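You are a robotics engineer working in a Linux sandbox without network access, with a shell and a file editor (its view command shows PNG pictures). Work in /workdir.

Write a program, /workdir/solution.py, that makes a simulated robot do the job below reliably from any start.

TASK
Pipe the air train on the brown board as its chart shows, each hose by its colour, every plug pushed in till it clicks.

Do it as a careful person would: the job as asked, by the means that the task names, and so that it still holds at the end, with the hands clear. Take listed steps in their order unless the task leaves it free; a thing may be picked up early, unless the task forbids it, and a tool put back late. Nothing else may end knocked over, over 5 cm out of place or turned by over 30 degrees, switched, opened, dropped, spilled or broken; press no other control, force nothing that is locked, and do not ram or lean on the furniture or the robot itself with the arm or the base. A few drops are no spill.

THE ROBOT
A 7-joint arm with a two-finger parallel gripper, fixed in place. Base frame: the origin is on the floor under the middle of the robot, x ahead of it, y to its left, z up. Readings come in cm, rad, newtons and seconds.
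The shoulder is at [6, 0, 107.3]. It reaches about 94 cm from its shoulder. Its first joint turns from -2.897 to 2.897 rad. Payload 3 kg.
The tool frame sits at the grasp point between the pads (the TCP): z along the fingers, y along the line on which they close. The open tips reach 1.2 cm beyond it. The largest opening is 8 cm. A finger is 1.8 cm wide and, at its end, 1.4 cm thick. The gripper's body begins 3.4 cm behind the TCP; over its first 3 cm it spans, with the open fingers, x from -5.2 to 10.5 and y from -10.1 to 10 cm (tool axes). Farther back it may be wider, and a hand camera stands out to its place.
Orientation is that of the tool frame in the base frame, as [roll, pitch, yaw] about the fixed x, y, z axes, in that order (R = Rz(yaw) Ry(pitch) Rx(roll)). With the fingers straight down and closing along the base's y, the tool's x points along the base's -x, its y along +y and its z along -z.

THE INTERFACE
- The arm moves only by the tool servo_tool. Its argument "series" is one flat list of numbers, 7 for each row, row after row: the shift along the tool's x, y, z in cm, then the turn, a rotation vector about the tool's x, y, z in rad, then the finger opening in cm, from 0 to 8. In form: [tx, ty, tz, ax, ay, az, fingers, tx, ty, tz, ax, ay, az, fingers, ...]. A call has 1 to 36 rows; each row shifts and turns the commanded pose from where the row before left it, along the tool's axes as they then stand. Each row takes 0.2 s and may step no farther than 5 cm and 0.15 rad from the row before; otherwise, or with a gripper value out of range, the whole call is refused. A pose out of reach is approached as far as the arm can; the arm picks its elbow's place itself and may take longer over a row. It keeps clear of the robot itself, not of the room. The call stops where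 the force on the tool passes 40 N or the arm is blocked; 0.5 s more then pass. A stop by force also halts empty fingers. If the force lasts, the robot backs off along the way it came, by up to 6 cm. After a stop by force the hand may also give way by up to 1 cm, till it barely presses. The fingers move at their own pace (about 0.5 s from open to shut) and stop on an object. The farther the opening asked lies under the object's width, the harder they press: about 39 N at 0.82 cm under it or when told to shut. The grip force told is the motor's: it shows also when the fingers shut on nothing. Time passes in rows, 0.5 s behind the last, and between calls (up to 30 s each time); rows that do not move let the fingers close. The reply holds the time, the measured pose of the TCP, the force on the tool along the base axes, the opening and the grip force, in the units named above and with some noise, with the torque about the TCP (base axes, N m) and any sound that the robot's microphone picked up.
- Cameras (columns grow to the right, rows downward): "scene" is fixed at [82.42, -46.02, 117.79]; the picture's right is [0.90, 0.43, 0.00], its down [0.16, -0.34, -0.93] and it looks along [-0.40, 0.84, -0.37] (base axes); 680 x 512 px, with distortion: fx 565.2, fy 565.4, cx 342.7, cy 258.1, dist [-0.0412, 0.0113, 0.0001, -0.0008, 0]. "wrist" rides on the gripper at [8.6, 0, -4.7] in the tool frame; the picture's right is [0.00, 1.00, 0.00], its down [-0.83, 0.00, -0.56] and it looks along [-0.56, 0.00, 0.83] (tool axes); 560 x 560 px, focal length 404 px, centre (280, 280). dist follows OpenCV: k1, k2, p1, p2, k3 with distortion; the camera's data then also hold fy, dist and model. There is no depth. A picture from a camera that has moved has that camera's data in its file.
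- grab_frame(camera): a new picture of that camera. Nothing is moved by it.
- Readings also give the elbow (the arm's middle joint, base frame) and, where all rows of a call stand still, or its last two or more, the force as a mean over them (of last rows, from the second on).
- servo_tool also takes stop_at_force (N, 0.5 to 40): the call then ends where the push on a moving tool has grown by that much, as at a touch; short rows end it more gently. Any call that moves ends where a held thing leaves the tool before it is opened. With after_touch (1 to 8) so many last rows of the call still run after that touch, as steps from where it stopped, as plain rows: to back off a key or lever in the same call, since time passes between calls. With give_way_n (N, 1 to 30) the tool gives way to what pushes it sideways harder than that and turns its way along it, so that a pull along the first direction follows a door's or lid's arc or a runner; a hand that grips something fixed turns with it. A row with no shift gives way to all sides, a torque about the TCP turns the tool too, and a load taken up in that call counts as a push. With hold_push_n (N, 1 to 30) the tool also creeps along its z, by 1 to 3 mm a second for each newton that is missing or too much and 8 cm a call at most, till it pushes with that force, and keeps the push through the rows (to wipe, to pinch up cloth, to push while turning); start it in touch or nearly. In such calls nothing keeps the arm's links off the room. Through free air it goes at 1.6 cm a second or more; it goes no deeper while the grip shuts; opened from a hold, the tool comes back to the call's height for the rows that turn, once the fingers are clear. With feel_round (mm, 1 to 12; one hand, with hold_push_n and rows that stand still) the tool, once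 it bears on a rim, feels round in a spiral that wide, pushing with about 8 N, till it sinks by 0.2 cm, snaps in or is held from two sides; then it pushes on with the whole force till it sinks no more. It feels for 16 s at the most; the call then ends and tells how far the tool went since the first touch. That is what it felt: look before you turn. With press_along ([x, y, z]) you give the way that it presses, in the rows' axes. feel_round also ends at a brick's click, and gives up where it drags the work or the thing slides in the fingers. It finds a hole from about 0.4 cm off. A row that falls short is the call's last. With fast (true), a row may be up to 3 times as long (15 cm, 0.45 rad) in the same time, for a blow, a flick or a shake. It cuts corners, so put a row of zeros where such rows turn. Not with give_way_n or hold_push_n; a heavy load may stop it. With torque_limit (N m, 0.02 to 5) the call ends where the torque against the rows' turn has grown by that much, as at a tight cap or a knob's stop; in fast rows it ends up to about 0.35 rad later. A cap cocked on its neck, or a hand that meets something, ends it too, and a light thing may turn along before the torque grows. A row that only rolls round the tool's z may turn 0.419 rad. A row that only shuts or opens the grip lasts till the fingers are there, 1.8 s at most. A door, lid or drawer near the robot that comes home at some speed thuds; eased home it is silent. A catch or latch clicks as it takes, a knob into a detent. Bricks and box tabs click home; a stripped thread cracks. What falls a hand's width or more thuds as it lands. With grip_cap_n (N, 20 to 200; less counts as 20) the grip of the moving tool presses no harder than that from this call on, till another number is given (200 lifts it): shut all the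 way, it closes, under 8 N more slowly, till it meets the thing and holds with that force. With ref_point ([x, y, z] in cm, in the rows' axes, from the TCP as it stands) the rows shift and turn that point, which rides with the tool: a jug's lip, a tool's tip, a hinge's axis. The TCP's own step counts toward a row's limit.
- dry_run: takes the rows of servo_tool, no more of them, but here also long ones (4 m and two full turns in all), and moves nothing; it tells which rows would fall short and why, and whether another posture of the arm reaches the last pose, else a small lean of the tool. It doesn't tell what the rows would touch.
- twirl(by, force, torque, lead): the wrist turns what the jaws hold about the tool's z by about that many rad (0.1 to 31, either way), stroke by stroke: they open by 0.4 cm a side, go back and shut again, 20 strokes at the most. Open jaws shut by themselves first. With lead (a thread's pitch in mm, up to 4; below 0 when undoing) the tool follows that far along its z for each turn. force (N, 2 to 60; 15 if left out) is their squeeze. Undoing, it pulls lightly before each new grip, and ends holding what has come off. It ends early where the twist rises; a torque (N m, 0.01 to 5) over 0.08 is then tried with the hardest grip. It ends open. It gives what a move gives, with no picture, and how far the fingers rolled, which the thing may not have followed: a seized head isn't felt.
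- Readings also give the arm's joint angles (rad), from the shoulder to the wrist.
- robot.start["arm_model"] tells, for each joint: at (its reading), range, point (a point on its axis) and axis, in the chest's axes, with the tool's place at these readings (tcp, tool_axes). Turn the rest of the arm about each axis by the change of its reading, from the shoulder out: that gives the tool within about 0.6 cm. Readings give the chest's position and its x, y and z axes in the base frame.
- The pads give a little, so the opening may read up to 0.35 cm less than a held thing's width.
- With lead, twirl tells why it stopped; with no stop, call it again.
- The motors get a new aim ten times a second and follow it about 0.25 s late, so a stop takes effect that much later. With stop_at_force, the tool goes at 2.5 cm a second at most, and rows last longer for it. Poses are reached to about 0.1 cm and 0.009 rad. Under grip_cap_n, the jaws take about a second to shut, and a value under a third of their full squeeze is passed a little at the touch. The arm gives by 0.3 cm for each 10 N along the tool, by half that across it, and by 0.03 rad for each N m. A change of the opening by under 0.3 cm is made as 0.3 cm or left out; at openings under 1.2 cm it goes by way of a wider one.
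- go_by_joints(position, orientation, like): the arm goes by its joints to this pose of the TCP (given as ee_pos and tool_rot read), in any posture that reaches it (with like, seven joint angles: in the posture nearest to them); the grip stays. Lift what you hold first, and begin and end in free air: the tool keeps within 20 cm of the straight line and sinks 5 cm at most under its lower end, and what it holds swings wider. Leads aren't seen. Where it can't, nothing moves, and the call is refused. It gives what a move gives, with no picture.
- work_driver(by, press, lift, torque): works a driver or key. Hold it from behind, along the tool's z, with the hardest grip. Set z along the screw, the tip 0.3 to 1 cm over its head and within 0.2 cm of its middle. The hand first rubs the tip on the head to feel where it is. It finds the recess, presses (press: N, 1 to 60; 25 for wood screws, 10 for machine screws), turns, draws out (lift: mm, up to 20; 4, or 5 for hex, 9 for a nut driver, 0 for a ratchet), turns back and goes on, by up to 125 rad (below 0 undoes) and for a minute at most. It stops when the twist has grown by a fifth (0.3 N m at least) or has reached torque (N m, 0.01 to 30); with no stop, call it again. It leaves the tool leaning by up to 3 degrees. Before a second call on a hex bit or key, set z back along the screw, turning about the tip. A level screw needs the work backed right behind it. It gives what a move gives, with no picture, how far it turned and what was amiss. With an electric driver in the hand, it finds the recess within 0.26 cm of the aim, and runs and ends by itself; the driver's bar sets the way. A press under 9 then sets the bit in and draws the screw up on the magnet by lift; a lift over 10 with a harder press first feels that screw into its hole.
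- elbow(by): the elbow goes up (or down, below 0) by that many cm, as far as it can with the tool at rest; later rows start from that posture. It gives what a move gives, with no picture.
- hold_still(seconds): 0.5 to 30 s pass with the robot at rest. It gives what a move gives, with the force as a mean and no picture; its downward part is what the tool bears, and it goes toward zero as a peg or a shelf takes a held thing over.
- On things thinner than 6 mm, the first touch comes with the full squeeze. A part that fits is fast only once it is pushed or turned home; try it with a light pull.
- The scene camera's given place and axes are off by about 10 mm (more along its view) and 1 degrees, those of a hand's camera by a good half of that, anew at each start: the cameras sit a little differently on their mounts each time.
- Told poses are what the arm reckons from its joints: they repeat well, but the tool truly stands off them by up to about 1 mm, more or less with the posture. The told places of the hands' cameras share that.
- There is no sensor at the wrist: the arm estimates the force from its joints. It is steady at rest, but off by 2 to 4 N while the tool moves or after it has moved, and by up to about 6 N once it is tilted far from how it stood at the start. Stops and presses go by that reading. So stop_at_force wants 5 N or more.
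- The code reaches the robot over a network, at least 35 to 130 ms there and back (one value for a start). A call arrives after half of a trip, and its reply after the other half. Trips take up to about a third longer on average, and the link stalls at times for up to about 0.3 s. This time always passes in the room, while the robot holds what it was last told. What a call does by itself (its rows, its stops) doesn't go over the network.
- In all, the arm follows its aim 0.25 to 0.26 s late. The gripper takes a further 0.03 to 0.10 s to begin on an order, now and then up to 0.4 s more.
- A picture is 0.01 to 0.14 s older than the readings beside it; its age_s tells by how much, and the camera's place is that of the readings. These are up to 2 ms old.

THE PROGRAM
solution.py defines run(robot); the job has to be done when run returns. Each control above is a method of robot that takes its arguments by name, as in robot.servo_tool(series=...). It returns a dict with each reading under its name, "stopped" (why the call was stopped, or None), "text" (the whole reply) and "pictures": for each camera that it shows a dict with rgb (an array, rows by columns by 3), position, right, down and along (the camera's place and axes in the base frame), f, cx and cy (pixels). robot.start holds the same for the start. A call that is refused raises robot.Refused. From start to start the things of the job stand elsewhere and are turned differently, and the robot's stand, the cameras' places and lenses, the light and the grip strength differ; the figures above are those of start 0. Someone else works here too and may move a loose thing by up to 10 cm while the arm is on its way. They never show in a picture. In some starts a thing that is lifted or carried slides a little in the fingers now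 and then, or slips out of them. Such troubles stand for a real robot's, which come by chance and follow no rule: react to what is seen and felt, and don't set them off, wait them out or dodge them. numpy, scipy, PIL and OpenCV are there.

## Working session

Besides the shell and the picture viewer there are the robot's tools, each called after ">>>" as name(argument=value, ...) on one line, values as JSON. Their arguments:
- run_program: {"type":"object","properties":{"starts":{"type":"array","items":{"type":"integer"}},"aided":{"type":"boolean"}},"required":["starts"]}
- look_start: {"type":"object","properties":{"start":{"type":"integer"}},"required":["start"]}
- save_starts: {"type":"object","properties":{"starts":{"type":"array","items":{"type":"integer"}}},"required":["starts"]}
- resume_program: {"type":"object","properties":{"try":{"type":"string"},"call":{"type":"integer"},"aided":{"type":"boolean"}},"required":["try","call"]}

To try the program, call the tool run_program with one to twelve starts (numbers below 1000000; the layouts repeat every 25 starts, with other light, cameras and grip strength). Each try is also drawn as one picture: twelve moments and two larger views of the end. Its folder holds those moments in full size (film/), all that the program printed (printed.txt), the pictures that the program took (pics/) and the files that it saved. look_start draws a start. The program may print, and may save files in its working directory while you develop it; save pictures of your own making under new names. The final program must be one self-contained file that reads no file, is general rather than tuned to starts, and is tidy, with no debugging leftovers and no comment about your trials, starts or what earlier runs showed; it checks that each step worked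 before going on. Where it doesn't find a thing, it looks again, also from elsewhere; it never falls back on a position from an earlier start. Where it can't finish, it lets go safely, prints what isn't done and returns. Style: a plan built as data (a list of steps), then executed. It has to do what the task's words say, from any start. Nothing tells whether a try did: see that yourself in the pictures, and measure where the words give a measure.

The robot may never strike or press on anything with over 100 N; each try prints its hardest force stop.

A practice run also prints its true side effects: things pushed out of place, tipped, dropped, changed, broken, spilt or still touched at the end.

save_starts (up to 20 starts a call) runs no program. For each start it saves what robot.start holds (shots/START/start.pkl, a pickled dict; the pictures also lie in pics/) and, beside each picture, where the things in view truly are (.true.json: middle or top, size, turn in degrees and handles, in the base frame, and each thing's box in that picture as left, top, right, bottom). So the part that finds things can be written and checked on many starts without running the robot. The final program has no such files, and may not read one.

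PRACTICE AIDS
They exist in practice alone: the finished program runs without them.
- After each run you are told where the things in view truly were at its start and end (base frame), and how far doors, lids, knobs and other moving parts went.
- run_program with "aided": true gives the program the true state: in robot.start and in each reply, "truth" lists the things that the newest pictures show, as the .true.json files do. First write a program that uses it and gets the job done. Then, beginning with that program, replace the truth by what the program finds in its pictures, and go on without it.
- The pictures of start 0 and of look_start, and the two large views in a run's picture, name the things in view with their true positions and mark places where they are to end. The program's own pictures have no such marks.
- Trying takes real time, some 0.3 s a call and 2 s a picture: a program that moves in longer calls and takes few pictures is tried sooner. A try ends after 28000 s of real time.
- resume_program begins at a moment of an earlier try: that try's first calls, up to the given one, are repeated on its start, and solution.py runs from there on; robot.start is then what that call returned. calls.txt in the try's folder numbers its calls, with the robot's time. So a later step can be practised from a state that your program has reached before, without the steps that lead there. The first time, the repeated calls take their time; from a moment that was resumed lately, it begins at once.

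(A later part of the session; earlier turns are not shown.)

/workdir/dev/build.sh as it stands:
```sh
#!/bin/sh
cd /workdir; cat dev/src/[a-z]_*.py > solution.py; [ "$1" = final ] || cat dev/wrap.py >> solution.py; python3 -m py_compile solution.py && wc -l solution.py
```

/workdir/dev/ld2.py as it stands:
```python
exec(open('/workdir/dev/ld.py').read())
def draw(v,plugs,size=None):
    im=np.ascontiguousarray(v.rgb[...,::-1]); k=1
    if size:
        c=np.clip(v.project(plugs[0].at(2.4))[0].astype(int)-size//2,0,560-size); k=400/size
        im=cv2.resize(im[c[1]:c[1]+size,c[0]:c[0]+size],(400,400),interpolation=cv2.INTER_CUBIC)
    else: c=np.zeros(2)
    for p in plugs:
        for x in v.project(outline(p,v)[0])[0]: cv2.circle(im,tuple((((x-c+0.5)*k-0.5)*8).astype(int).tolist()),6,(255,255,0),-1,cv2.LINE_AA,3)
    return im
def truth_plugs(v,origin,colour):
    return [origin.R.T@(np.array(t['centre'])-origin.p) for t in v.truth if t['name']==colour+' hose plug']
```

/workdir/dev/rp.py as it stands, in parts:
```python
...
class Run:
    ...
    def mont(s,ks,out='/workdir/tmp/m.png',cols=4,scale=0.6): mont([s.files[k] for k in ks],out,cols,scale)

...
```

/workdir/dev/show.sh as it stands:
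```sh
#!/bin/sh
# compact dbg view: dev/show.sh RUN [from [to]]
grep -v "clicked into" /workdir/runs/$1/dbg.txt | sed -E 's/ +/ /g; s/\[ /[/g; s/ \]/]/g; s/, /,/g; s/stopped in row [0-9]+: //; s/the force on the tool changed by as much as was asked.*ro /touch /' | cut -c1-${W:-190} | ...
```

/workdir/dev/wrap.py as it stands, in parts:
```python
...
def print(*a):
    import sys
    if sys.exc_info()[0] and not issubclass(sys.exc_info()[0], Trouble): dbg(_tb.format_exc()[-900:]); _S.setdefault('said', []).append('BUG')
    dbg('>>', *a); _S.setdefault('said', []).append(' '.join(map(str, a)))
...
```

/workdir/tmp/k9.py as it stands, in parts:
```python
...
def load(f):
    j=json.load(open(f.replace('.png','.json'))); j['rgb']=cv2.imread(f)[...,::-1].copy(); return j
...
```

>>> run_program(starts=[206,306,331,329,314,319,321,322,324,328,308,332], aided=true)

```text
start 206: the program ran to its end; ended at 969 s after 649 calls; force stops 0; side effects: none; picture: runs/040_start206/film.png
truly, at the start (base frame, cm): blue air hose middle [75.1, 15.5, 74.4]; blue hose plug middle [72.6, 4.6, 74.8], turned -95.0 degrees; blue hose plug middle [68.2, 6.4, 74.8], turned -101.0 degrees; red air hose middle [31.5, 33.8, 74.4]; red hose plug middle [40.8, 26.4, 74.7], turned 34.0 degrees; red hose plug middle [36.6, 23.9, 74.7], turned 32.0 degrees; yellow air hose middle [62.5, 7.6, 74.4]; yellow hose plug middle [53.1, 13.1, 74.7], turned -122.0 degrees; yellow hose plug middle [56.0, 17.1, 74.7], turned 116.0 degrees; green air hose middle [79.1, 7.6, 74.4]; green hose plug middle [80.1, -4.2, 74.7], turned -14.0 degrees; green hose plug middle [75.4, -2.8, 74.7], turned -13.0 degrees; black air hose middle [30.1, 56.8, 76.9]; black hose plug middle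 [18.0, 52.1, 74.7], turned -56.0 degrees; air train chart middle [58.4, 57.4, 87.3], turned -46.0 degrees
truly, at the end (base frame, cm): blue air hose middle [45.8, 38.8, 95.5]; blue hose plug middle [42.3, 43.4, 84.6], turned 3.0 degrees; blue hose plug middle [51.0, 34.7, 86.1], turned 3.0 degrees; red air hose middle [54.0, 34.4, 94.8]; red hose plug middle [60.5, 25.2, 86.1], turned 96.0 degrees; red hose plug middle [45.0, 40.7, 84.6], turned 78.0 degrees; yellow air hose middle [58.4, 27.7, 94.7]; yellow hose plug middle [54.5, 31.2, 84.1], turned 57.0 degrees; yellow hose plug middle [63.2, 22.5, 86.1], turned 45.0 degrees; green air hose middle [62.7, 23.9, 94.7]; green hose plug middle [67.9, 17.8, 84.1], turned 93.0 degrees; green hose plug middle [57.1, 28.5, 84.1], turned 90.0 degrees; black air hose middle [39.8, 44.6, 92.9]; black hose plug middle [48.3, 37.4, 86.1], turned 51.0 degrees
all nine plugs are in

start 306: the program ran to its end; ended at 981 s after 661 calls; force stops 0; side effects: none; picture: runs/040_start306/film.png
truly, at the start (base frame, cm): blue air hose middle [75.1, 15.5, 74.4]; blue hose plug middle [72.6, 4.6, 74.8], turned -95.0 degrees; blue hose plug middle [68.2, 6.4, 74.8], turned -101.0 degrees; red air hose middle [31.5, 33.8, 74.4]; red hose plug middle [40.8, 26.4, 74.7], turned 34.0 degrees; red hose plug middle [36.6, 23.9, 74.7], turned 32.0 degrees; yellow air hose middle [62.5, 7.6, 74.4]; yellow hose plug middle [53.1, 13.1, 74.7], turned -122.0 degrees; yellow hose plug middle [56.0, 17.1, 74.7], turned 116.0 degrees; green air hose middle [79.1, 7.6, 74.4]; green hose plug middle [80.1, -4.2, 74.7], turned -14.0 degrees; green hose plug middle [75.4, -2.8, 74.7], turned -13.0 degrees;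 black air hose middle [30.1, 56.8, 76.9]; black hose plug middle [18.0, 52.1, 74.7], turned -56.0 degrees; air train chart middle [58.4, 57.4, 87.3], turned -46.0 degrees
truly, at the end (base frame, cm): blue air hose middle [45.9, 38.9, 95.4]; blue hose plug middle [42.3, 43.4, 84.6], turned 18.0 degrees; blue hose plug middle [51.0, 34.7, 86.1], turned 4.0 degrees; red air hose middle [54.2, 34.6, 94.7]; red hose plug middle [60.5, 25.2, 86.1], turned 95.0 degrees; red hose plug middle [45.0, 40.7, 84.6], turned 66.0 degrees; yellow air hose middle [58.4, 27.6, 94.7]; yellow hose plug middle [54.4, 31.2, 84.1], turned 56.0 degrees; yellow hose plug middle [63.2, 22.5, 86.1], turned 44.0 degrees; green air hose middle [62.4, 23.7, 94.8]; green hose plug middle [67.9, 17.8, 84.1], turned 94.0 degrees; green hose plug middle [57.1, 28.5, 84.1], turned 91.0 degrees; black air hose middle [40.1, 44.7, 92.9]; black hose plug middle [48.3, 37.3, 86.1], turned 47.0 degrees
all nine plugs are in

start 331: the program ran to its end; ended at 983 s after 666 calls; force stops 0; side effects: none; picture: runs/040_start331/film.png
truly, at the start (base frame, cm): blue air hose middle [75.1, 15.5, 74.4]; blue hose plug middle [72.6, 4.6, 74.8], turned -95.0 degrees; blue hose plug middle [68.2, 6.4, 74.8], turned -101.0 degrees; red air hose middle [31.5, 33.8, 74.4]; red hose plug middle [40.8, 26.4, 74.7], turned 34.0 degrees; red hose plug middle [36.6, 23.9, 74.7], turned 32.0 degrees; yellow air hose middle [62.5, 7.6, 74.4]; yellow hose plug middle [53.1, 13.1, 74.7], turned -122.0 degrees; yellow hose plug middle [56.0, 17.1, 74.7], turned 116.0 degrees; green air hose middle [79.1, 7.6, 74.4]; green hose plug middle [80.1, -4.2, 74.7], turned -14.0 degrees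; green hose plug middle [75.4, -2.8, 74.7], turned -13.0 degrees; black air hose middle [30.1, 56.8, 76.9]; black hose plug middle [18.0, 52.1, 74.7], turned -56.0 degrees; air train chart middle [58.4, 57.4, 87.3], turned -46.0 degrees
truly, at the end (base frame, cm): blue air hose middle [45.9, 38.9, 95.5]; blue hose plug middle [42.3, 43.4, 84.6], turned 1.0 degrees; blue hose plug middle [51.0, 34.7, 86.1], turned 2.0 degrees; red air hose middle [53.7, 34.2, 95.0]; red hose plug middle [60.5, 25.2, 86.1], turned 96.0 degrees; red hose plug middle [45.0, 40.7, 84.6], turned 76.0 degrees; yellow air hose middle [58.4, 27.7, 94.7]; yellow hose plug middle [54.5, 31.2, 84.1], turned 55.0 degrees; yellow hose plug middle [63.2, 22.5, 86.1], turned 45.0 degrees; green air hose middle [62.5, 23.7, 94.8]; green hose plug middle [67.9, 17.8, 84.1], turned 93.0 degrees; green hose plug middle [57.1, 28.5, 84.1], turned 95.0 degrees; black air hose middle [39.9, 44.7, 92.8]; black hose plug middle [48.3, 37.4, 86.1], turned 50.0 degrees
all nine plugs are in

start 329: the program ran to its end; ended at 920 s after 639 calls; force stops 0; side effects: none; picture: runs/040_start329/film.png
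truly, at the start (base frame, cm): blue air hose middle [66.5, 9.2, 74.6]; blue hose plug middle [56.6, 2.5, 74.8], turned -49.0 degrees; blue hose plug middle [55.7, 7.5, 74.8], turned -68.0 degrees; red air hose middle [21.4, 43.4, 74.4]; red hose plug middle [28.2, 33.5, 74.7], turned 5.0 degrees; red hose plug middle [23.4, 32.7, 74.7], turned 10.0 degrees; yellow air hose middle [44.5, 21.1, 74.4]; yellow hose plug middle [33.5, 25.2, 74.7], turned -129.0 degrees; yellow hose plug middle [36.5, 29.0, 74.7], turned -133.0 degrees; green air hose middle [70.6, 2.4, 75.0]; green hose plug middle [68.4, -8.6, 75.0], turned 154.0 degrees; green hose plug middle [66.6, -7.6, 74.8], turned 159.0 degrees; black air hose middle [18.2, 59.2, 76.9]; black hose plug middle [5.2, 53.3, 74.7], turned -68.0 degrees; air train chart middle [49.0, 56.8, 87.3], turned -37.0 degrees
truly, at the end (base frame, cm): blue air hose middle [36.1, 44.3, 94.8]; blue hose plug middle [40.4, 38.2, 86.1], turned 48.0 degrees; blue hose plug middle [31.7, 46.9, 84.6], turned -130.0 degrees; red air hose middle [43.4, 37.6, 94.3]; red hose plug middle [34.4, 44.2, 84.6], turned -6.0 degrees; red hose plug middle [49.9, 28.7, 86.1], turned 1.0 degrees; yellow air hose middle [48.1, 31.5, 95.9]; yellow hose plug middle [52.6, 26.0, 86.1], turned 93.0 degrees; yellow hose plug middle [43.8, 34.8, 84.1], turned 96.0 degrees; green air hose middle [52.9, 27.4, 94.1]; green hose plug middle [46.5, 32.1, 84.1], turned -22.0 degrees; green hose plug middle [57.3, 21.3, 84.1], turned 0.0 degrees; black air hose middle [26.9, 47.1, 91.8]; black hose plug middle [37.7, 40.9, 86.1], turned 51.0 degrees
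all nine plugs are in

start 314: the program ran to its end; ended at 985 s after 673 calls; force stops 0; side effects: none; picture: runs/040_start314/film.png
truly, at the start (base frame, cm): blue air hose middle [67.8, 23.3, 74.7]; blue hose plug middle [62.4, 12.7, 74.8], turned 142.0 degrees; blue hose plug middle [58.8, 16.7, 74.8], turned 139.0 degrees; red air hose middle [20.7, 40.4, 74.4]; red hose plug middle [32.0, 36.7, 74.7], turned 54.0 degrees; red hose plug middle [28.9, 32.9, 74.7], turned 53.0 degrees; yellow air hose middle [45.5, 24.3, 74.4]; yellow hose plug middle [34.5, 28.8, 74.7], turned -130.0 degrees; yellow hose plug middle [37.8, 32.3, 74.7], turned -131.0 degrees; green air hose middle [75.9, 27.9, 74.5]; green hose plug middle [77.6, 15.9, 74.7], turned -16.0 degrees; green hose plug middle [70.9, 17.8, 74.8], turned 77.0 degrees; black air hose middle [18.2, 66.6, 76.9]; black hose plug middle [6.4, 60.3, 74.7], turned -53.0 degrees
truly, at the end (base frame, cm): blue air hose middle [35.8, 49.5, 96.2]; blue hose plug middle [31.7, 54.0, 84.6], turned -90.0 degrees; blue hose plug middle [40.4, 45.3, 86.1], turned -85.0 degrees; red air hose middle [43.5, 45.1, 94.6]; red hose plug middle [49.9, 35.8, 86.1], turned 95.0 degrees; red hose plug middle [34.4, 51.3, 84.6], turned 90.0 degrees; yellow air hose middle [47.8, 38.7, 95.9]; yellow hose plug middle [52.6, 33.1, 86.1], turned 92.0 degrees; yellow hose plug middle [43.8, 41.9, 84.1], turned 85.0 degrees; green air hose middle [52.1, 35.5, 94.3]; green hose plug middle [57.3, 28.4, 84.1], turned 135.0 degrees; green hose plug middle [46.5, 39.2, 84.1], turned 78.0 degrees; black air hose middle [29.1, 55.6, 92.9]; black hose plug middle [37.7, 48.0, 86.1], turned 50.0 degrees
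all nine plugs are in

start 319: the program ran to its end; ended at 1057 s after 703 calls; force stops 0; side effects: none; picture: runs/040_start319/film.png
truly, at the start (base frame, cm): blue air hose middle [65.2, -52.7, 74.4]; blue hose plug middle [56.1, -45.3, 74.7], turned 144.0 degrees; blue hose plug middle [58.2, -44.6, 74.7], turned -136.0 degrees; red air hose middle [55.2, 2.0, 74.4]; red hose plug middle [54.7, -9.9, 74.7], turned -20.0 degrees; red hose plug middle [50.2, -8.0, 74.7], turned -22.0 degrees; yellow air hose middle [55.7, -29.7, 74.4]; yellow hose plug middle [51.9, -18.5, 74.7], turned -180.0 degrees; yellow hose plug middle [56.8, -18.7, 74.7], turned 179.0 degrees; green air hose middle [59.6, -53.5, 75.0]; green hose plug middle [51.3, -61.0, 74.9], turned 51.0 degrees; green hose plug middle [50.2, -58.5, 74.8], turned -128.0 degrees; black air hose middle [67.5, 18.8, 76.9]; black hose plug middle [56.8, 26.1, 74.7], turned -109.0 degrees
truly, at the end (base frame, cm): blue air hose middle [66.3, -4.2, 96.1]; blue hose plug middle [65.6, -11.6, 86.1], turned 91.0 degrees; blue hose plug middle [65.6, 0.8, 84.6], turned 40.0 degrees; red air hose middle [66.6, -13.9, 95.0]; red hose plug middle [65.6, -25.0, 86.1], turned -34.0 degrees; red hose plug middle [65.6, -3.0, 84.6], turned -45.0 degrees; yellow air hose middle [65.8, -21.4, 95.9]; yellow hose plug middle [65.6, -28.8, 86.1], turned 48.0 degrees; yellow hose plug middle [65.6, -16.4, 84.1], turned 49.0 degrees; green air hose middle [65.5, -28.5, 94.5]; green hose plug middle [65.6, -20.2, 84.1], turned -139.0 degrees; green hose plug middle [65.6, -35.5, 84.1], turned -130.0 degrees; black air hose middle [66.2, 3.2, 92.7]; black hose plug middle [65.6, -7.8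, 86.1], turned 6.0 degrees
all nine plugs are in

start 321: the program ran to its end; ended at 855 s after 586 calls; force stops 0; side effects: none; picture: runs/040_start321/film.png
truly, at the start (base frame, cm): blue air hose middle [67.1, -36.4, 74.4]; blue hose plug middle [55.6, -38.0, 74.7], turned -101.0 degrees; blue hose plug middle [56.3, -36.1, 74.7], turned -87.0 degrees; red air hose middle [58.8, 14.2, 74.4]; red hose plug middle [60.4, 2.4, 74.7], turned -10.0 degrees; red hose plug middle [55.6, 3.6, 74.7], turned -12.0 degrees; yellow air hose middle [60.1, -26.5, 74.4]; yellow hose plug middle [55.5, -15.5, 74.7], turned 179.0 degrees; yellow hose plug middle [60.4, -15.5, 74.7], turned -174.0 degrees; green air hose middle [71.4, -43.7, 74.4]; green hose plug middle [62.1, -51.0, 74.7], turned -71.0 degrees; green hose plug middle [60.7, -46.4, 74.7], turned -71.0 degrees; black air hose middle [70.5, 31.0, 77.0]; black hose plug middle [58.6, 39.6, 74.7], turned -108.0 degrees
truly, at the end (base frame, cm): blue air hose middle [71.7, 5.7, 96.1]; blue hose plug middle [70.6, -1.6, 86.1], turned 47.0 degrees; blue hose plug middle [70.6, 10.8, 84.6], turned 48.0 degrees; red air hose middle [72.7, -4.2, 94.6]; red hose plug middle [70.6, -15.0, 86.1], turned -41.0 degrees; red hose plug middle [70.6, 7.0, 84.6], turned -48.0 degrees; yellow air hose middle [70.8, -11.4, 95.9]; yellow hose plug middle [70.6, -18.8, 86.1], turned 48.0 degrees; yellow hose plug middle [70.6, -6.4, 84.1], turned 50.0 degrees; green air hose middle [71.4, -16.9, 94.3]; green hose plug middle [70.6, -25.5, 84.1], turned 49.0 degrees; green hose plug middle [70.6, -10.2, 84.1], turned 35.0 degrees; black air hose middle [71.0, 13.5, 92.9]; black hose plug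 middle [70.6, 2.3, 86.1], turned 1.0 degrees
all nine plugs are in

start 322: the program ran to its end; ended at 1034 s after 679 calls; force stops 0; side effects: none; picture: runs/040_start322/film.png
truly, at the start (base frame, cm): blue air hose middle [73.7, 26.3, 74.4]; blue hose plug middle [66.4, 17.2, 74.7], turned -55.0 degrees; blue hose plug middle [65.3, 19.5, 74.7], turned -46.0 degrees; red air hose middle [21.5, 48.3, 74.4]; red hose plug middle [30.3, 40.3, 74.7], turned 30.0 degrees; red hose plug middle [26.0, 38.1, 74.7], turned 29.0 degrees; yellow air hose middle [43.2, 25.1, 74.4]; yellow hose plug middle [32.3, 29.6, 74.7], turned -131.0 degrees; yellow hose plug middle [35.6, 33.2, 74.7], turned -132.0 degrees; green air hose middle [73.4, 13.9, 74.4]; green hose plug middle [70.5, 2.4, 74.7], turned -31.0 degrees; green hose plug middle [66.5, 5.2, 74.7], turned -36.0 degrees; black air hose middle [22.3, 63.9, 76.9]; black hose plug middle [10.2, 58.9, 74.7], turned -52.0 degrees
truly, at the end (base frame, cm): blue air hose middle [39.3, 47.0, 96.2]; blue hose plug middle [44.0, 41.7, 86.1], turned 94.0 degrees; blue hose plug middle [35.2, 50.5, 84.6], turned 89.0 degrees; red air hose middle [47.2, 41.0, 94.6]; red hose plug middle [37.9, 47.8, 84.6], turned -50.0 degrees; red hose plug middle [53.5, 32.3, 86.1], turned -33.0 degrees; yellow air hose middle [51.1, 34.9, 95.9]; yellow hose plug middle [56.1, 29.6, 86.1], turned 93.0 degrees; yellow hose plug middle [47.4, 38.3, 84.1], turned 96.0 degrees; green air hose middle [55.4, 31.7, 94.2]; green hose plug middle [60.9, 24.8, 84.1], turned 94.0 degrees; green hose plug middle [50.0, 35.6, 84.1], turned 77.0 degrees; black air hose middle [33.7, 52.5, 92.8]; black hose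 plug middle [41.3, 44.4, 86.1], turned 52.0 degrees
all nine plugs are in

start 324: the program ran to its end; ended at 844 s after 580 calls; force stops 0; side effects: none; picture: runs/040_start324/film.png
truly, at the start (base frame, cm): blue air hose middle [74.8, 20.3, 74.6]; blue hose plug middle [67.4, 11.3, 75.3], turned 41.0 degrees; blue hose plug middle [66.8, 13.6, 74.9], turned 30.0 degrees; red air hose middle [36.2, 43.9, 74.4]; red hose plug middle [44.6, 35.4, 74.7], turned 16.0 degrees; red hose plug middle [40.0, 33.6, 74.7], turned 20.0 degrees; yellow air hose middle [61.1, 14.8, 74.4]; yellow hose plug middle [52.0, 22.0, 74.7], turned -144.0 degrees; yellow hose plug middle [55.9, 24.9, 74.7], turned -156.0 degrees; green air hose middle [81.7, 9.8, 74.4]; green hose plug middle [78.2, -1.8, 74.7], turned -39.0 degrees; green hose plug middle [74.7, 1.7, 74.7], turned -29.0 degrees; black air hose middle [30.3, 65.7, 76.9]
truly, at the end (base frame, cm): blue air hose middle [47.3, 46.9, 96.2]; blue hose plug middle [42.3, 50.5, 84.6], turned -144.0 degrees; blue hose plug middle [51.0, 41.7, 86.1], turned -153.0 degrees; red air hose middle [53.6, 40.9, 94.5]; red hose plug middle [45.0, 47.8, 84.6], turned -16.0 degrees; red hose plug middle [60.5, 32.3, 86.1], turned -3.0 degrees; yellow air hose middle [59.0, 35.0, 95.9]; yellow hose plug middle [63.2, 29.6, 86.1], turned 91.0 degrees; yellow hose plug middle [54.4, 38.3, 84.1], turned 99.0 degrees; green air hose middle [62.6, 31.0, 94.7]; green hose plug middle [67.9, 24.8, 84.1], turned 96.0 degrees; green hose plug middle [57.1, 35.6, 84.1], turned 90.0 degrees; black air hose middle [42.1, 52.9, 92.4]; black hose plug middle [48.3, 44.4, 86.1], turned 39.0 degrees
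all nine plugs are in

start 328: the program ran to its end; ended at 875 s after 602 calls; force stops 0; side effects: none; picture: runs/040_start328/film.png
truly, at the start (base frame, cm): blue air hose middle [65.6, 38.8, 74.4]; blue hose plug middle [62.1, 27.5, 74.7], turned -35.0 degrees; blue hose plug middle [58.3, 30.4, 74.7], turned -37.0 degrees; red air hose middle [14.6, 56.4, 74.4]; red hose plug middle [25.5, 51.7, 74.7], turned 49.0 degrees; red hose plug middle [22.2, 48.2, 74.7], turned 48.0 degrees; yellow air hose middle [41.3, 31.8, 74.4]; yellow hose plug middle [31.4, 38.4, 74.7], turned -142.0 degrees; yellow hose plug middle [35.4, 41.2, 74.7], turned -143.0 degrees; green air hose middle [65.7, 25.7, 74.4]; green hose plug middle [59.7, 15.5, 74.7], turned -49.0 degrees; green hose plug middle [56.6, 19.3, 74.7], turned -50.0 degrees; black air hose middle [14.8, 77.1, 76.9]; black hose plug middle [2.7, 70.7, 74.7], turned -57.0 degrees
truly, at the end (base frame, cm): blue air hose middle [31.8, 61.1, 96.2]; blue hose plug middle [36.9, 55.9, 86.1], turned 93.0 degrees; blue hose plug middle [28.1, 64.6, 84.6], turned 85.0 degrees; red air hose middle [39.7, 55.5, 94.8]; red hose plug middle [46.4, 46.4, 86.1], turned 95.0 degrees; red hose plug middle [30.9, 61.9, 84.6], turned 101.0 degrees; yellow air hose middle [44.0, 49.1, 95.9]; yellow hose plug middle [49.1, 43.7, 86.1], turned 94.0 degrees; yellow hose plug middle [40.3, 52.5, 84.1], turned 90.0 degrees; green air hose middle [48.2, 45.3, 94.1]; green hose plug middle [53.8, 39.0, 84.1], turned 94.0 degrees; green hose plug middle [42.9, 49.8, 84.1], turned 74.0 degrees; black air hose middle [23.2, 64.6, 91.6]; black hose plug middle [34.2, 58.6, 86.1], turned 47.0 degrees
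all nine plugs are in

start 308: the program ran to its end; ended at 868 s after 589 calls; force stops 0; side effects: none; picture: runs/040_start308/film.png
truly, at the start (base frame, cm): blue air hose middle [60.2, 15.4, 74.5]; blue hose plug middle [48.4, 14.6, 74.8], turned 12.0 degrees; blue hose plug middle [50.0, 12.1, 74.8], turned 5.0 degrees; red air hose middle [20.0, 43.9, 74.4]; red hose plug middle [30.8, 39.1, 74.7], turned 48.0 degrees; red hose plug middle [27.4, 35.6, 74.7], turned 47.0 degrees; yellow air hose middle [47.5, 23.6, 74.4]; yellow hose plug middle [37.7, 30.3, 74.7], turned -143.0 degrees; yellow hose plug middle [41.6, 33.1, 74.7], turned -144.0 degrees; green air hose middle [70.1, 11.8, 74.4]; green hose plug middle [67.6, 0.5, 74.7], turned -32.0 degrees; green hose plug middle [65.8, 1.9, 74.7], turned -20.0 degrees; black air hose middle [21.4, 64.3, 76.9]; black hose plug middle [7.1, 61.5, 74.7], turned -65.0 degrees
truly, at the end (base frame, cm): blue air hose middle [39.6, 46.2, 96.3]; blue hose plug middle [35.2, 50.5, 84.6], turned -88.0 degrees; blue hose plug middle [44.0, 41.7, 86.1], turned -88.0 degrees; red air hose middle [47.1, 41.9, 94.5]; red hose plug middle [53.5, 32.3, 86.1], turned 96.0 degrees; red hose plug middle [37.9, 47.8, 84.6], turned 63.0 degrees; yellow air hose middle [51.1, 34.9, 95.9]; yellow hose plug middle [56.1, 29.6, 86.1], turned 91.0 degrees; yellow hose plug middle [47.4, 38.3, 84.1], turned 97.0 degrees; green air hose middle [55.7, 31.4, 94.5]; green hose plug middle [60.9, 24.8, 84.1], turned 94.0 degrees; green hose plug middle [50.0, 35.6, 84.1], turned 82.0 degrees; black air hose middle [32.9, 52.2, 93.0]; black hose plug middle [41.3, 44.4, 86.1], turned 50.0 degrees
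all nine plugs are in

start 332: the program ran to its end; ended at 921 s after 624 calls; force stops 0; side effects: none; picture: runs/040_start332/film.png
truly, at the start (base frame, cm): blue air hose middle [80.5, 16.8, 74.6]; blue hose plug middle [71.3, 9.3, 74.8], turned 28.0 degrees; blue hose plug middle [70.0, 13.6, 74.8], turned 29.0 degrees; red air hose middle [28.3, 45.0, 74.4]; red hose plug middle [35.8, 35.5, 74.7], turned 3.0 degrees; red hose plug middle [31.0, 34.9, 74.7], turned 8.0 degrees; yellow air hose middle [45.5, 18.4, 74.4]; yellow hose plug middle [35.9, 25.4, 74.7], turned -145.0 degrees; yellow hose plug middle [40.0, 28.1, 74.7], turned -145.0 degrees; green air hose middle [77.5, 12.0, 74.7]; green hose plug middle [77.3, 0.2, 74.8], turned -11.0 degrees; green hose plug middle [72.4, 2.0, 74.8], turned -17.0 degrees; black air hose middle [24.3, 60.5, 77.0]; black hose plug middle [10.2, 56.8, 74.7], turned -59.0 degrees
truly, at the end (base frame, cm): blue air hose middle [42.8, 43.8, 96.2]; blue hose plug middle [47.5, 38.2, 86.1], turned 93.0 degrees; blue hose plug middle [38.7, 46.9, 84.6], turned 91.0 degrees; red air hose middle [50.2, 38.4, 94.6]; red hose plug middle [57.0, 28.8, 86.1], turned 90.0 degrees; red hose plug middle [41.5, 44.2, 84.6], turned 80.0 degrees; yellow air hose middle [54.5, 31.4, 95.9]; yellow hose plug middle [59.7, 26.0, 86.1], turned 94.0 degrees; yellow hose plug middle [50.9, 34.8, 84.1], turned 96.0 degrees; green air hose middle [59.1, 27.7, 94.3]; green hose plug middle [64.4, 21.3, 84.1], turned 91.0 degrees; green hose plug middle [53.6, 32.1, 84.1], turned 68.0 degrees; black air hose middle [36.7, 49.0, 93.0]; black hose plug middle [44.8, 40.9, 86.1], turned 48.0 degrees
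all nine plugs are in
```

```bash
cd /workdir; for s in 206 306 331 329 314 319 321 322 324 328 308 332; do echo "== $s"; W=170 dev/show.sh 040_start$s | grep -E "MOVE|>>|!|RESEAT|stands|truth|BUG|Trace" | grep -v "all nine"; done
```

```text
== 206
[236 #157 v34] MOVE slides arc 10.0 [40.4 -8.66 0.32] by [8.65 -7.86 -0.] turn -24 4s
[283 #183 v38] MOVE spreads arc 8.0 [46.99 -18.03 0.32] by [-1.13 -0.85 0.] turn 18 4s
[577 #381 v70] MOVE slides arc -2.1 [44.98 -7.55 0.89] by [7.18 -5.94 0.] turn 12 4s
[599 #394 v71] ! servo_tool [] the force on the tool changed by as much as was asked; the commanded pose now lies on the r [1.0,-0.3,1.8] w 1.38
== 306
[227 #153 v34] MOVE slides arc 10.0 [40.41 -8.77 0.32] by [8.65 -7.87 -0.] turn -24 4s
[273 #179 v38] MOVE spreads arc 2.0 [42.07 -14.79 0.32] by [-1.03 -0.97 0.] turn 18 5s
[547 #369 v70] MOVE slides arc -2.1 [44.54 -7.46 0.87] by [8.72 -5.31 0.] turn 18 4s
[566 #380 v71] ! servo_tool [] the force on the tool changed by as much as was asked; the commanded pose now lies on the r [-0.7,0.0,0.4] w 1.38
[584 #392 v74] MOVE spreads arc 34.0 [51.92 -7.87 0.32] by [1.31 0.52 0.] turn 24 5s
== 331
[226 #156 v34] located yellow [31,32,33] (([29.2,-13.7,0.9],[-0.96,-0.29,-0.03]),38,[0.8,-4.0]) (([28.5,-9.0,0.9],[-0.96,-0.28,-0.04]),38,[7.9,-10.6]) err [0.4,0.4] truth
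[226 #156 v34] MOVE slides arc 9.0 [39.41 -8.51 0.32] by [8.91 -7.24 -0.] turn -24 4s
[272 #182 v38] MOVE spreads arc 7.0 [46.01 -17.03 0.32] by [-1. 0.1 0.] turn 24 4s
[546 #370 v70] MOVE slides arc -2.1 [44.65 -7.51 0.8] by [8.75 -5.23 0.] turn 18 4s
[569 #383 v71] ! servo_tool [] the force on the tool changed by as much as was asked; the commanded pose now lies on the r [1.0,0.9,-0.6] w 1.39
[586 #395 v74] MOVE spreads arc 30.0 [50.07 -3.85 0.32] by [0. 0. 0.] turn 24 6s
== 329
[246 #164 v35] ! servo_tool [] touch [-3.7,-1.9,-0.3] w 3.44
== 314
[375 #254 v48] MOVE slides arc -2.1 [59.24 5.75 0.68] by [4.74 -15.23 0.] turn -12 5s
[473 #319 v59] RESEAT [30.67 -2.99 3.42] ('METER IN',array([-0.17,0.98,0.]),array([-6.06,-1.97,-6.68]),'METER IN','50',array([33.16,-5.55,3.42])) 1s
[488 #327 v59] ! servo_tool ['heard: pop'] [2.6,1.0,-3.5] w 1.4
[581 #400 v71] MOVE spreads arc 9.0 [57.35 -6.75 0.32] by [0. 0. 0.] turn -18 3s
== 319
[343 #234 v48] MOVE spreads arc 9.0 [52.79 -6.64 0.32] by [-1.04 0.96 0.] turn -18 11s
[371 #244 v49] ! servo_tool [] the force on the tool changed by as much as was asked; the commanded pose now lies on the r [-1.3,1.2,1.7] w 0.5
[513 #342 v66] MOVE spreads arc 4.0 [50.31 -5.8 0.32] by [0.9 -0.44 0.] turn 24 5s
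[552 #366 v70] MOVE lifts arc -2.1 [48.55 -11.51 0.73] by [-20.85 -3.49 0.37] turn -61 5s
[685 #450 v82] RESEAT [7.06 -3.43 7.14] ('DRYER OUT',array([-0.17,0.98,0.]),array([-5.85,-2.45,-4.96]),'DRYER OUT','50',array([9.74,-5.76,7.14])) 3s
[700 #457 v82] ! servo_tool ['heard: pop'] [1.1,0.7,-0.8] w 1.41
== 321
[462 #318 v62] MOVE spreads arc 4.0 [49.01 -8.57 0.32] by [1.65 1.51 0.] turn 18 8s
== 322
[182 #111 v27] RESEAT [30.4 -2.87 5.26] ('FOAM IN',array([-0.34,0.94,0.]),array([3.34,-4.27,-6.84]),'FOAM IN','-20',array([27.75,-5.06,5.26])) 3s
[202 #121 v27] ! servo_tool ['heard: pop'] [-0.4,-1.1,-0.1] w 1.47
[565 #370 v67] MOVE slides arc -4.1 [45.55 -3.09 0.61] by [9.96 -11.39 0.] turn 18 6s
[613 #397 v71] MOVE slides arc 4.0 [50.96 -7.73 0.32] by [3.58 0.52 -0.] turn 12 11s
== 324
[468 #321 v62] MOVE slides arc -4.1 [45.82 -11.47 1.05] by [7.62 -4.59 0.] turn 18 7s
== 328
[501 #343 v62] MOVE slides arc -2.1 [50.25 -1.89 0.7] by [7.35 -9.83 0.] turn 6 6s
== 308
[350 #233 v48] MOVE spreads arc 2.0 [56.61 -8.5 0.32] by [1.66 1.11 -0.] turn 12 2s
== 332
[102 #64 v20] MOVE lifts arc -2.1 [5.68 -10.03 0.77] by [42. -4.97 0.33] turn -153 6s
[534 #358 v66] MOVE slides arc 3.0 [54.15 -0.22 0.32] by [-3.75 -8.4 0.] turn 6 5s
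```

```bash
cd /workdir && W=200 dev/show.sh 040_start329 | grep -v refused | sed -n '11,18p'; ls shots | tr '\n' ' '; ls runs/040_start329/pics | head -5
```

```text
[233 #157 v34] located yellow [31,32,33] (([16.8,-14.2,0.8],[-0.97,-0.25,-0.05]),38,[-5.4,-5.4]) (([16.2,-9.5,0.8],[-0.97,-0.25,-0.05]),38,[6.1,-7.3]) err [0.2,0.2]
[233 #157 v34] pick [16.77 -14.23 0.79] way [0.02 0.11 -0.99] skew 8 slant 45 3.4 room 0.6 hose 1.12 FOAM OUT 50 [-5.42 0. -5.42] 1s
[246 #164 v35] ! servo_tool [] touch [-3.7,-1.9,-0.3] w 3.44
[271 #180 v37] held change [0.27 0.01 -0.19] th 44.9>44.9 (45.3) sharp 34 w 1.4
[275 #183 v38] held change [0.22 -0. -0.16] th 44.9>43.4 (41.7) sharp 34 w 1.4
[289 #191 v38] into FOAM OUT depths [0.12 0.12 0.98 0.97 1.5] off [-0. -0.29]
[306 #205 v41] located yellow [38,39,40] (([26.4,-3.8,8.0],[0.19,0.21,-0.96]),38,np.False_) err [0.2]
[306 #205 v41] pick [26.37 -3.81 8.01] way [-0.04 0.98 0.2] skew 16 slant 45 3.4 room 0.3 hose 0.58 TRAP IN 10 3s
0 1 10 1000 1001 1002 1003 1004 1005 1006 1007 1008 1009 1010 1011 1012 1013 1014 1015 1016 1017 1018 1019 1020 1021 1022 1023 1024 11 12 13 14 2 3 4 5 6 7 8 9 000_scene.json
000_scene.png
000_wrist.json
000_wrist.png
003_wrist.json
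```

```bash
cd /workdir && cat > tmp/c9.py <<'E'
exec(open('/workdir/dev/rp.py').read())
# rectify the chart from survey views of each layout
runs={}
for d in sorted(glob.glob('/workdir/runs/02[78]_*')+glob.glob('/workdir/runs/0[34][0-9]_*')):
    if os.path.exists(d+'/log.pkl') and '038' not in d: runs[int(d.split('start')[1])%25]=d
print(sorted(runs))
R=Run(runs[6]); R.mont([0,6,7,8],scale=0.8)
E
python tmp/c9.py
```

```text
[0, 1, 2, 3, 4, 5, 6, 7, 8, 9, 10, 11, 12, 13, 14, 15, 16, 17, 18, 19, 21, 22, 24]
```

View /workdir/tmp/m.png

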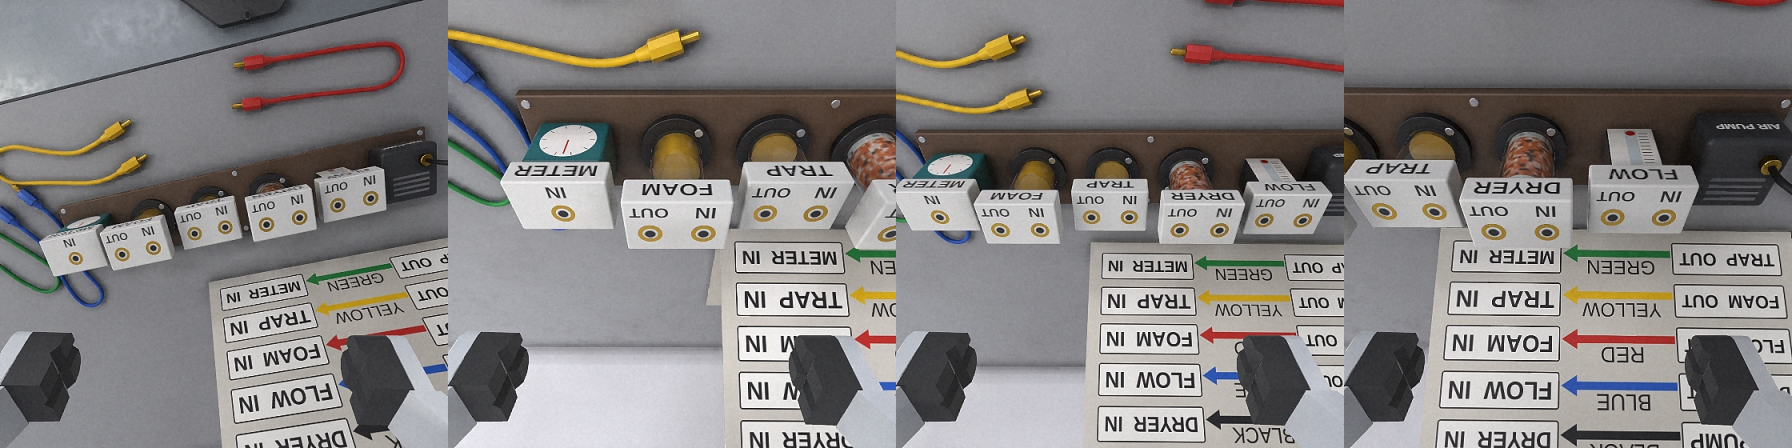

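View /workdir/shots/1006/pics/000_scene.png

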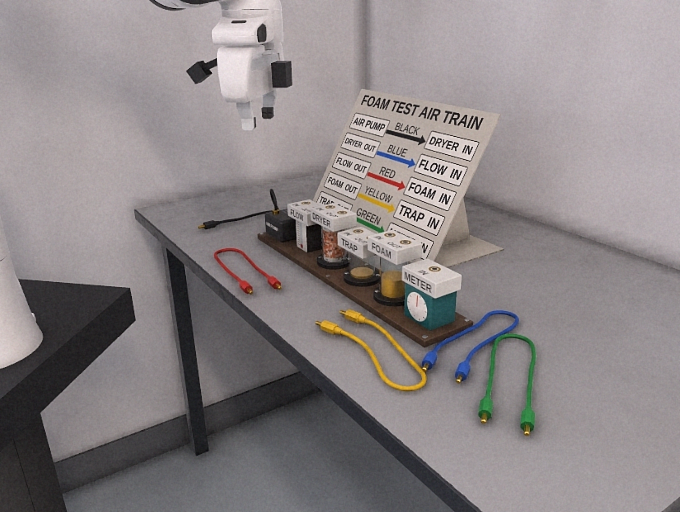

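```bash
cd /workdir && cat > tmp/c10.py <<'E'
import cv2,numpy as np,json
T=[]
for k in range(1000,1025):
    im=cv2.imread(f'shots/{k}/pics/000_scene.png'); t=json.load(open(f'shots/{k}/pics/000_scene.true.json'))
    things=t if isinstance(t,list) else next(v for v in t.values() if isinstance(v,list))
    c=[x for x in things if 'chart' in x['name']]
    l,tp,r,b=(c[0].get('box') or c[0].get('box_px')) if c else (290,70,520,270)
    cx=(l+r)//2; x0=int(np.clip(cx-125,0,430)); y0=int(np.clip(tp-2,0,282))
    x=cv2.resize(im[y0:y0+230,x0:x0+250],None,fx=1.5,fy=1.5,interpolation=cv2.INTER_CUBIC); cv2.putText(x,str(k-1000),(3,20),0,0.7,(0,0,255),2); T.append(x)
cv2.imwrite('tmp/m.png',np.vstack([np.hstack(T[i:i+5]) for i in range(0,25,5)]))
E
python tmp/c10.py || head -c 600 shots/1000/pics/000_scene.true.json
```

```text
(no output)
```

View /workdir/tmp/m.png

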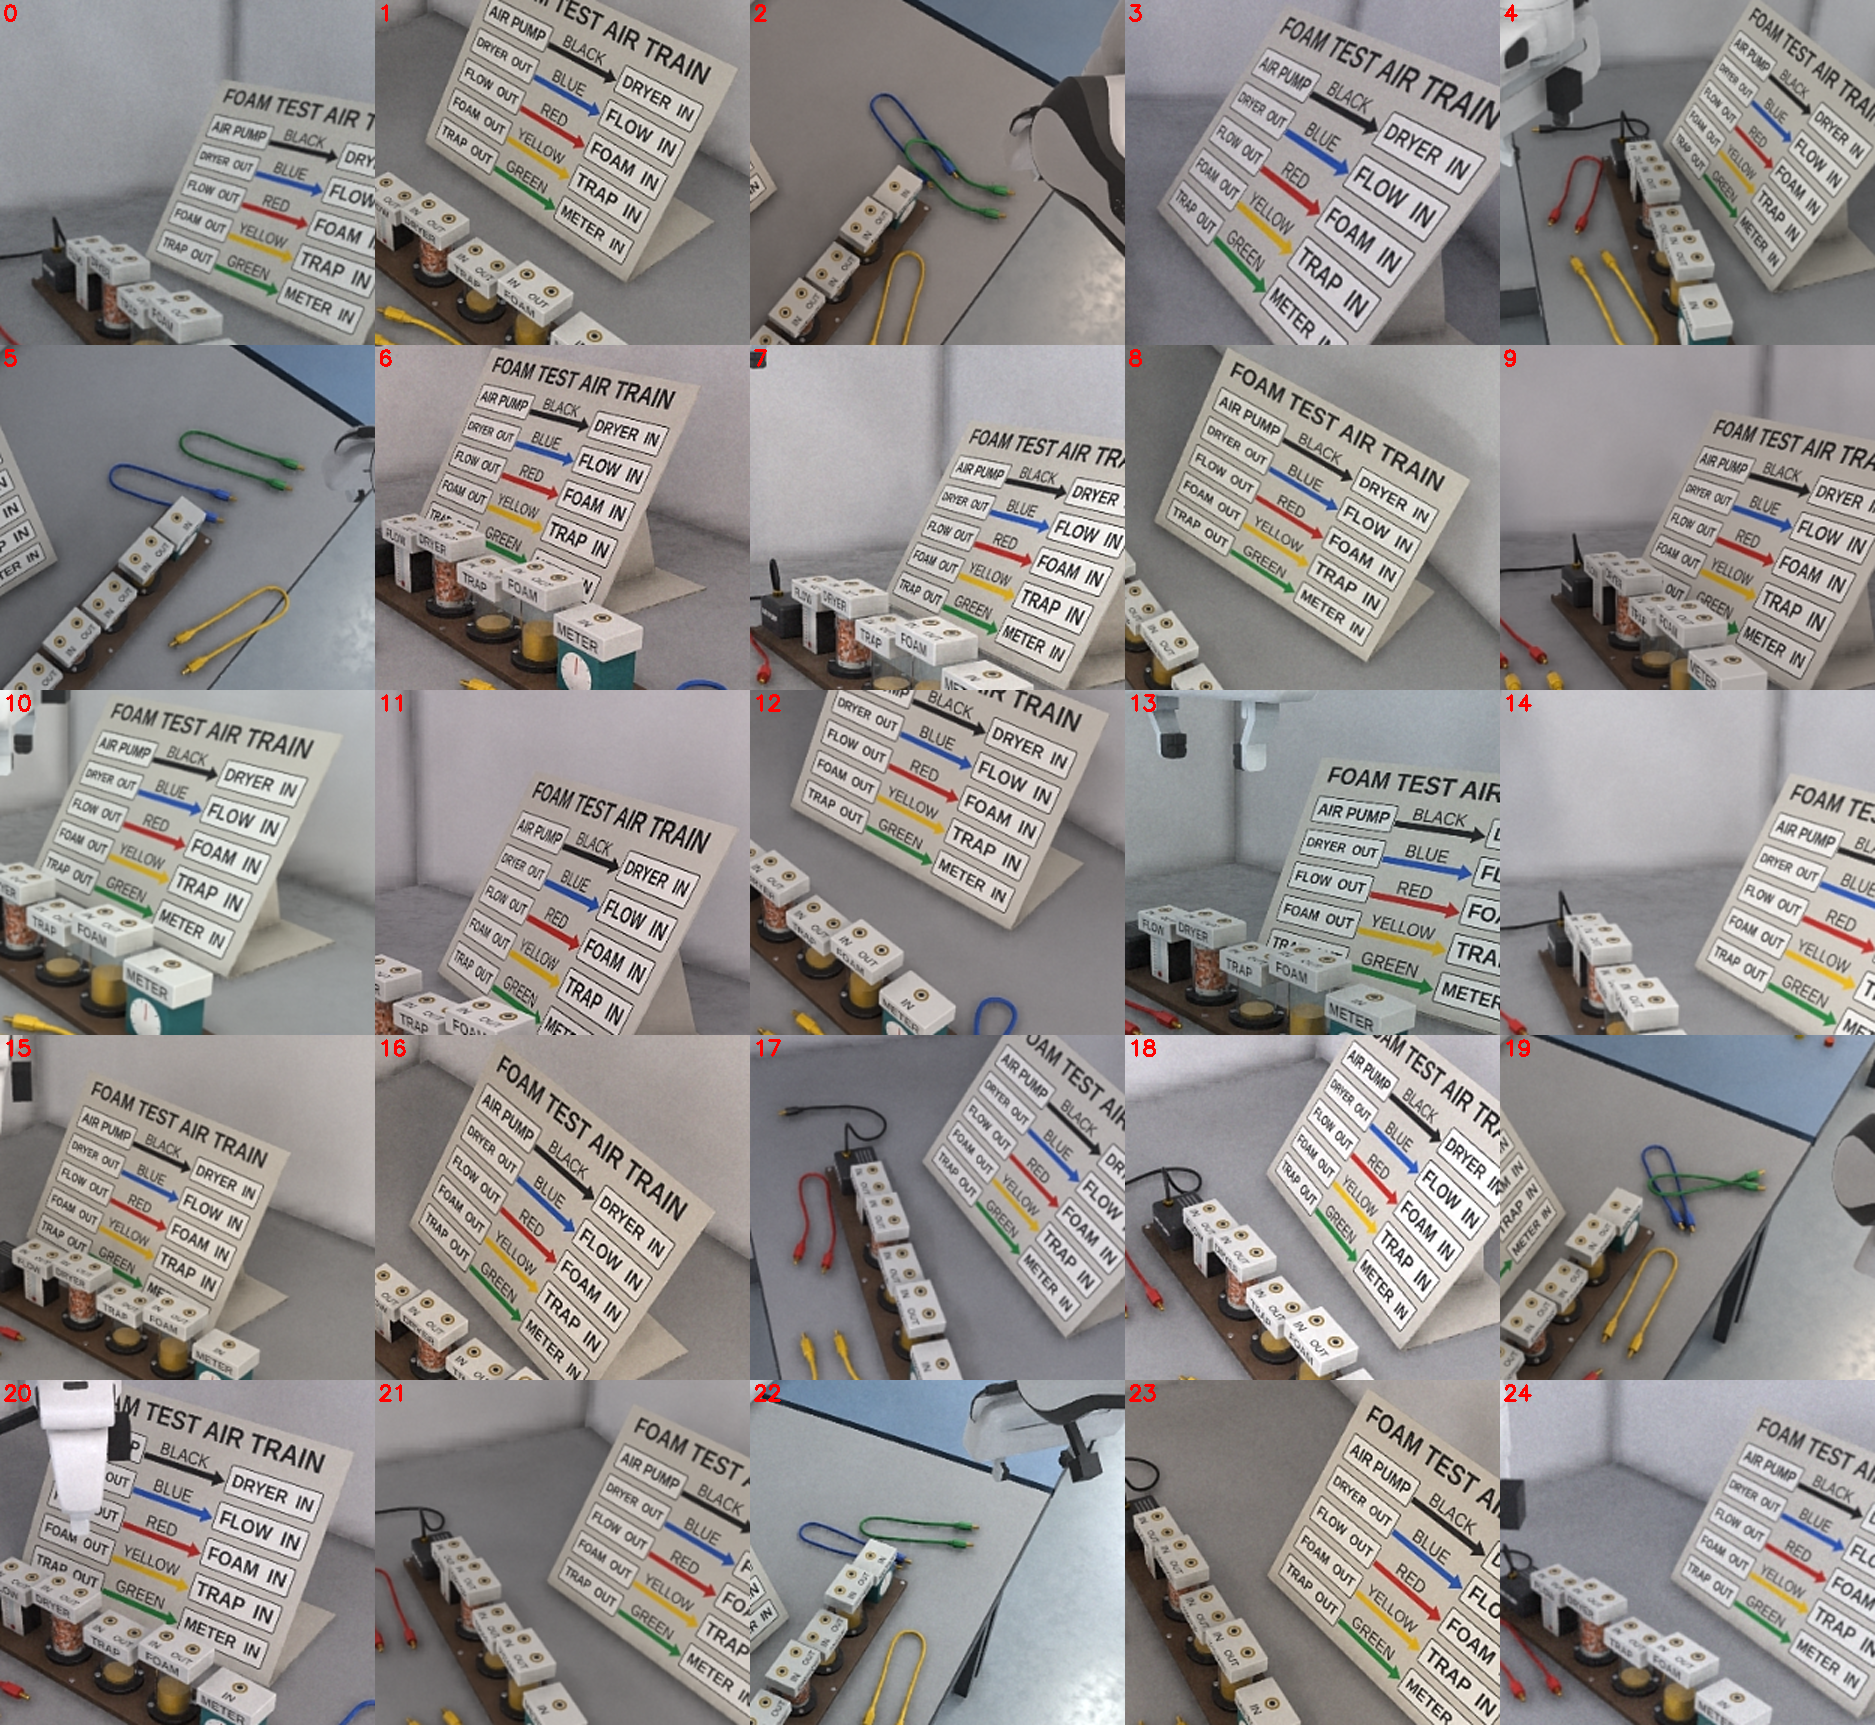

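```bash
cd /workdir && cat > tmp/c11.py <<'E'
exec(open('/workdir/dev/rp.py').read())
F=[]
for d in ('039_start302','039_start305','040_start319','040_start322'):
    R=Run(d); F+=[R.files[7],R.files[8]]
ims=[cv2.resize(cv2.imread(f)[::-1,::-1][:420],None,fx=0.75,fy=0.75) for f in F]
cv2.imwrite('/workdir/tmp/m.png',np.vstack([np.hstack(ims[:4]),np.hstack(ims[4:])]))
E
python tmp/c11.py; dev/build.sh final && python tmp/lint.py; cp solution.py dev/final_041.py; cp -r dev/src dev/src_041; grep -n "dbg\|truth\|open(" solution.py
```

```text
1960 solution.py
```

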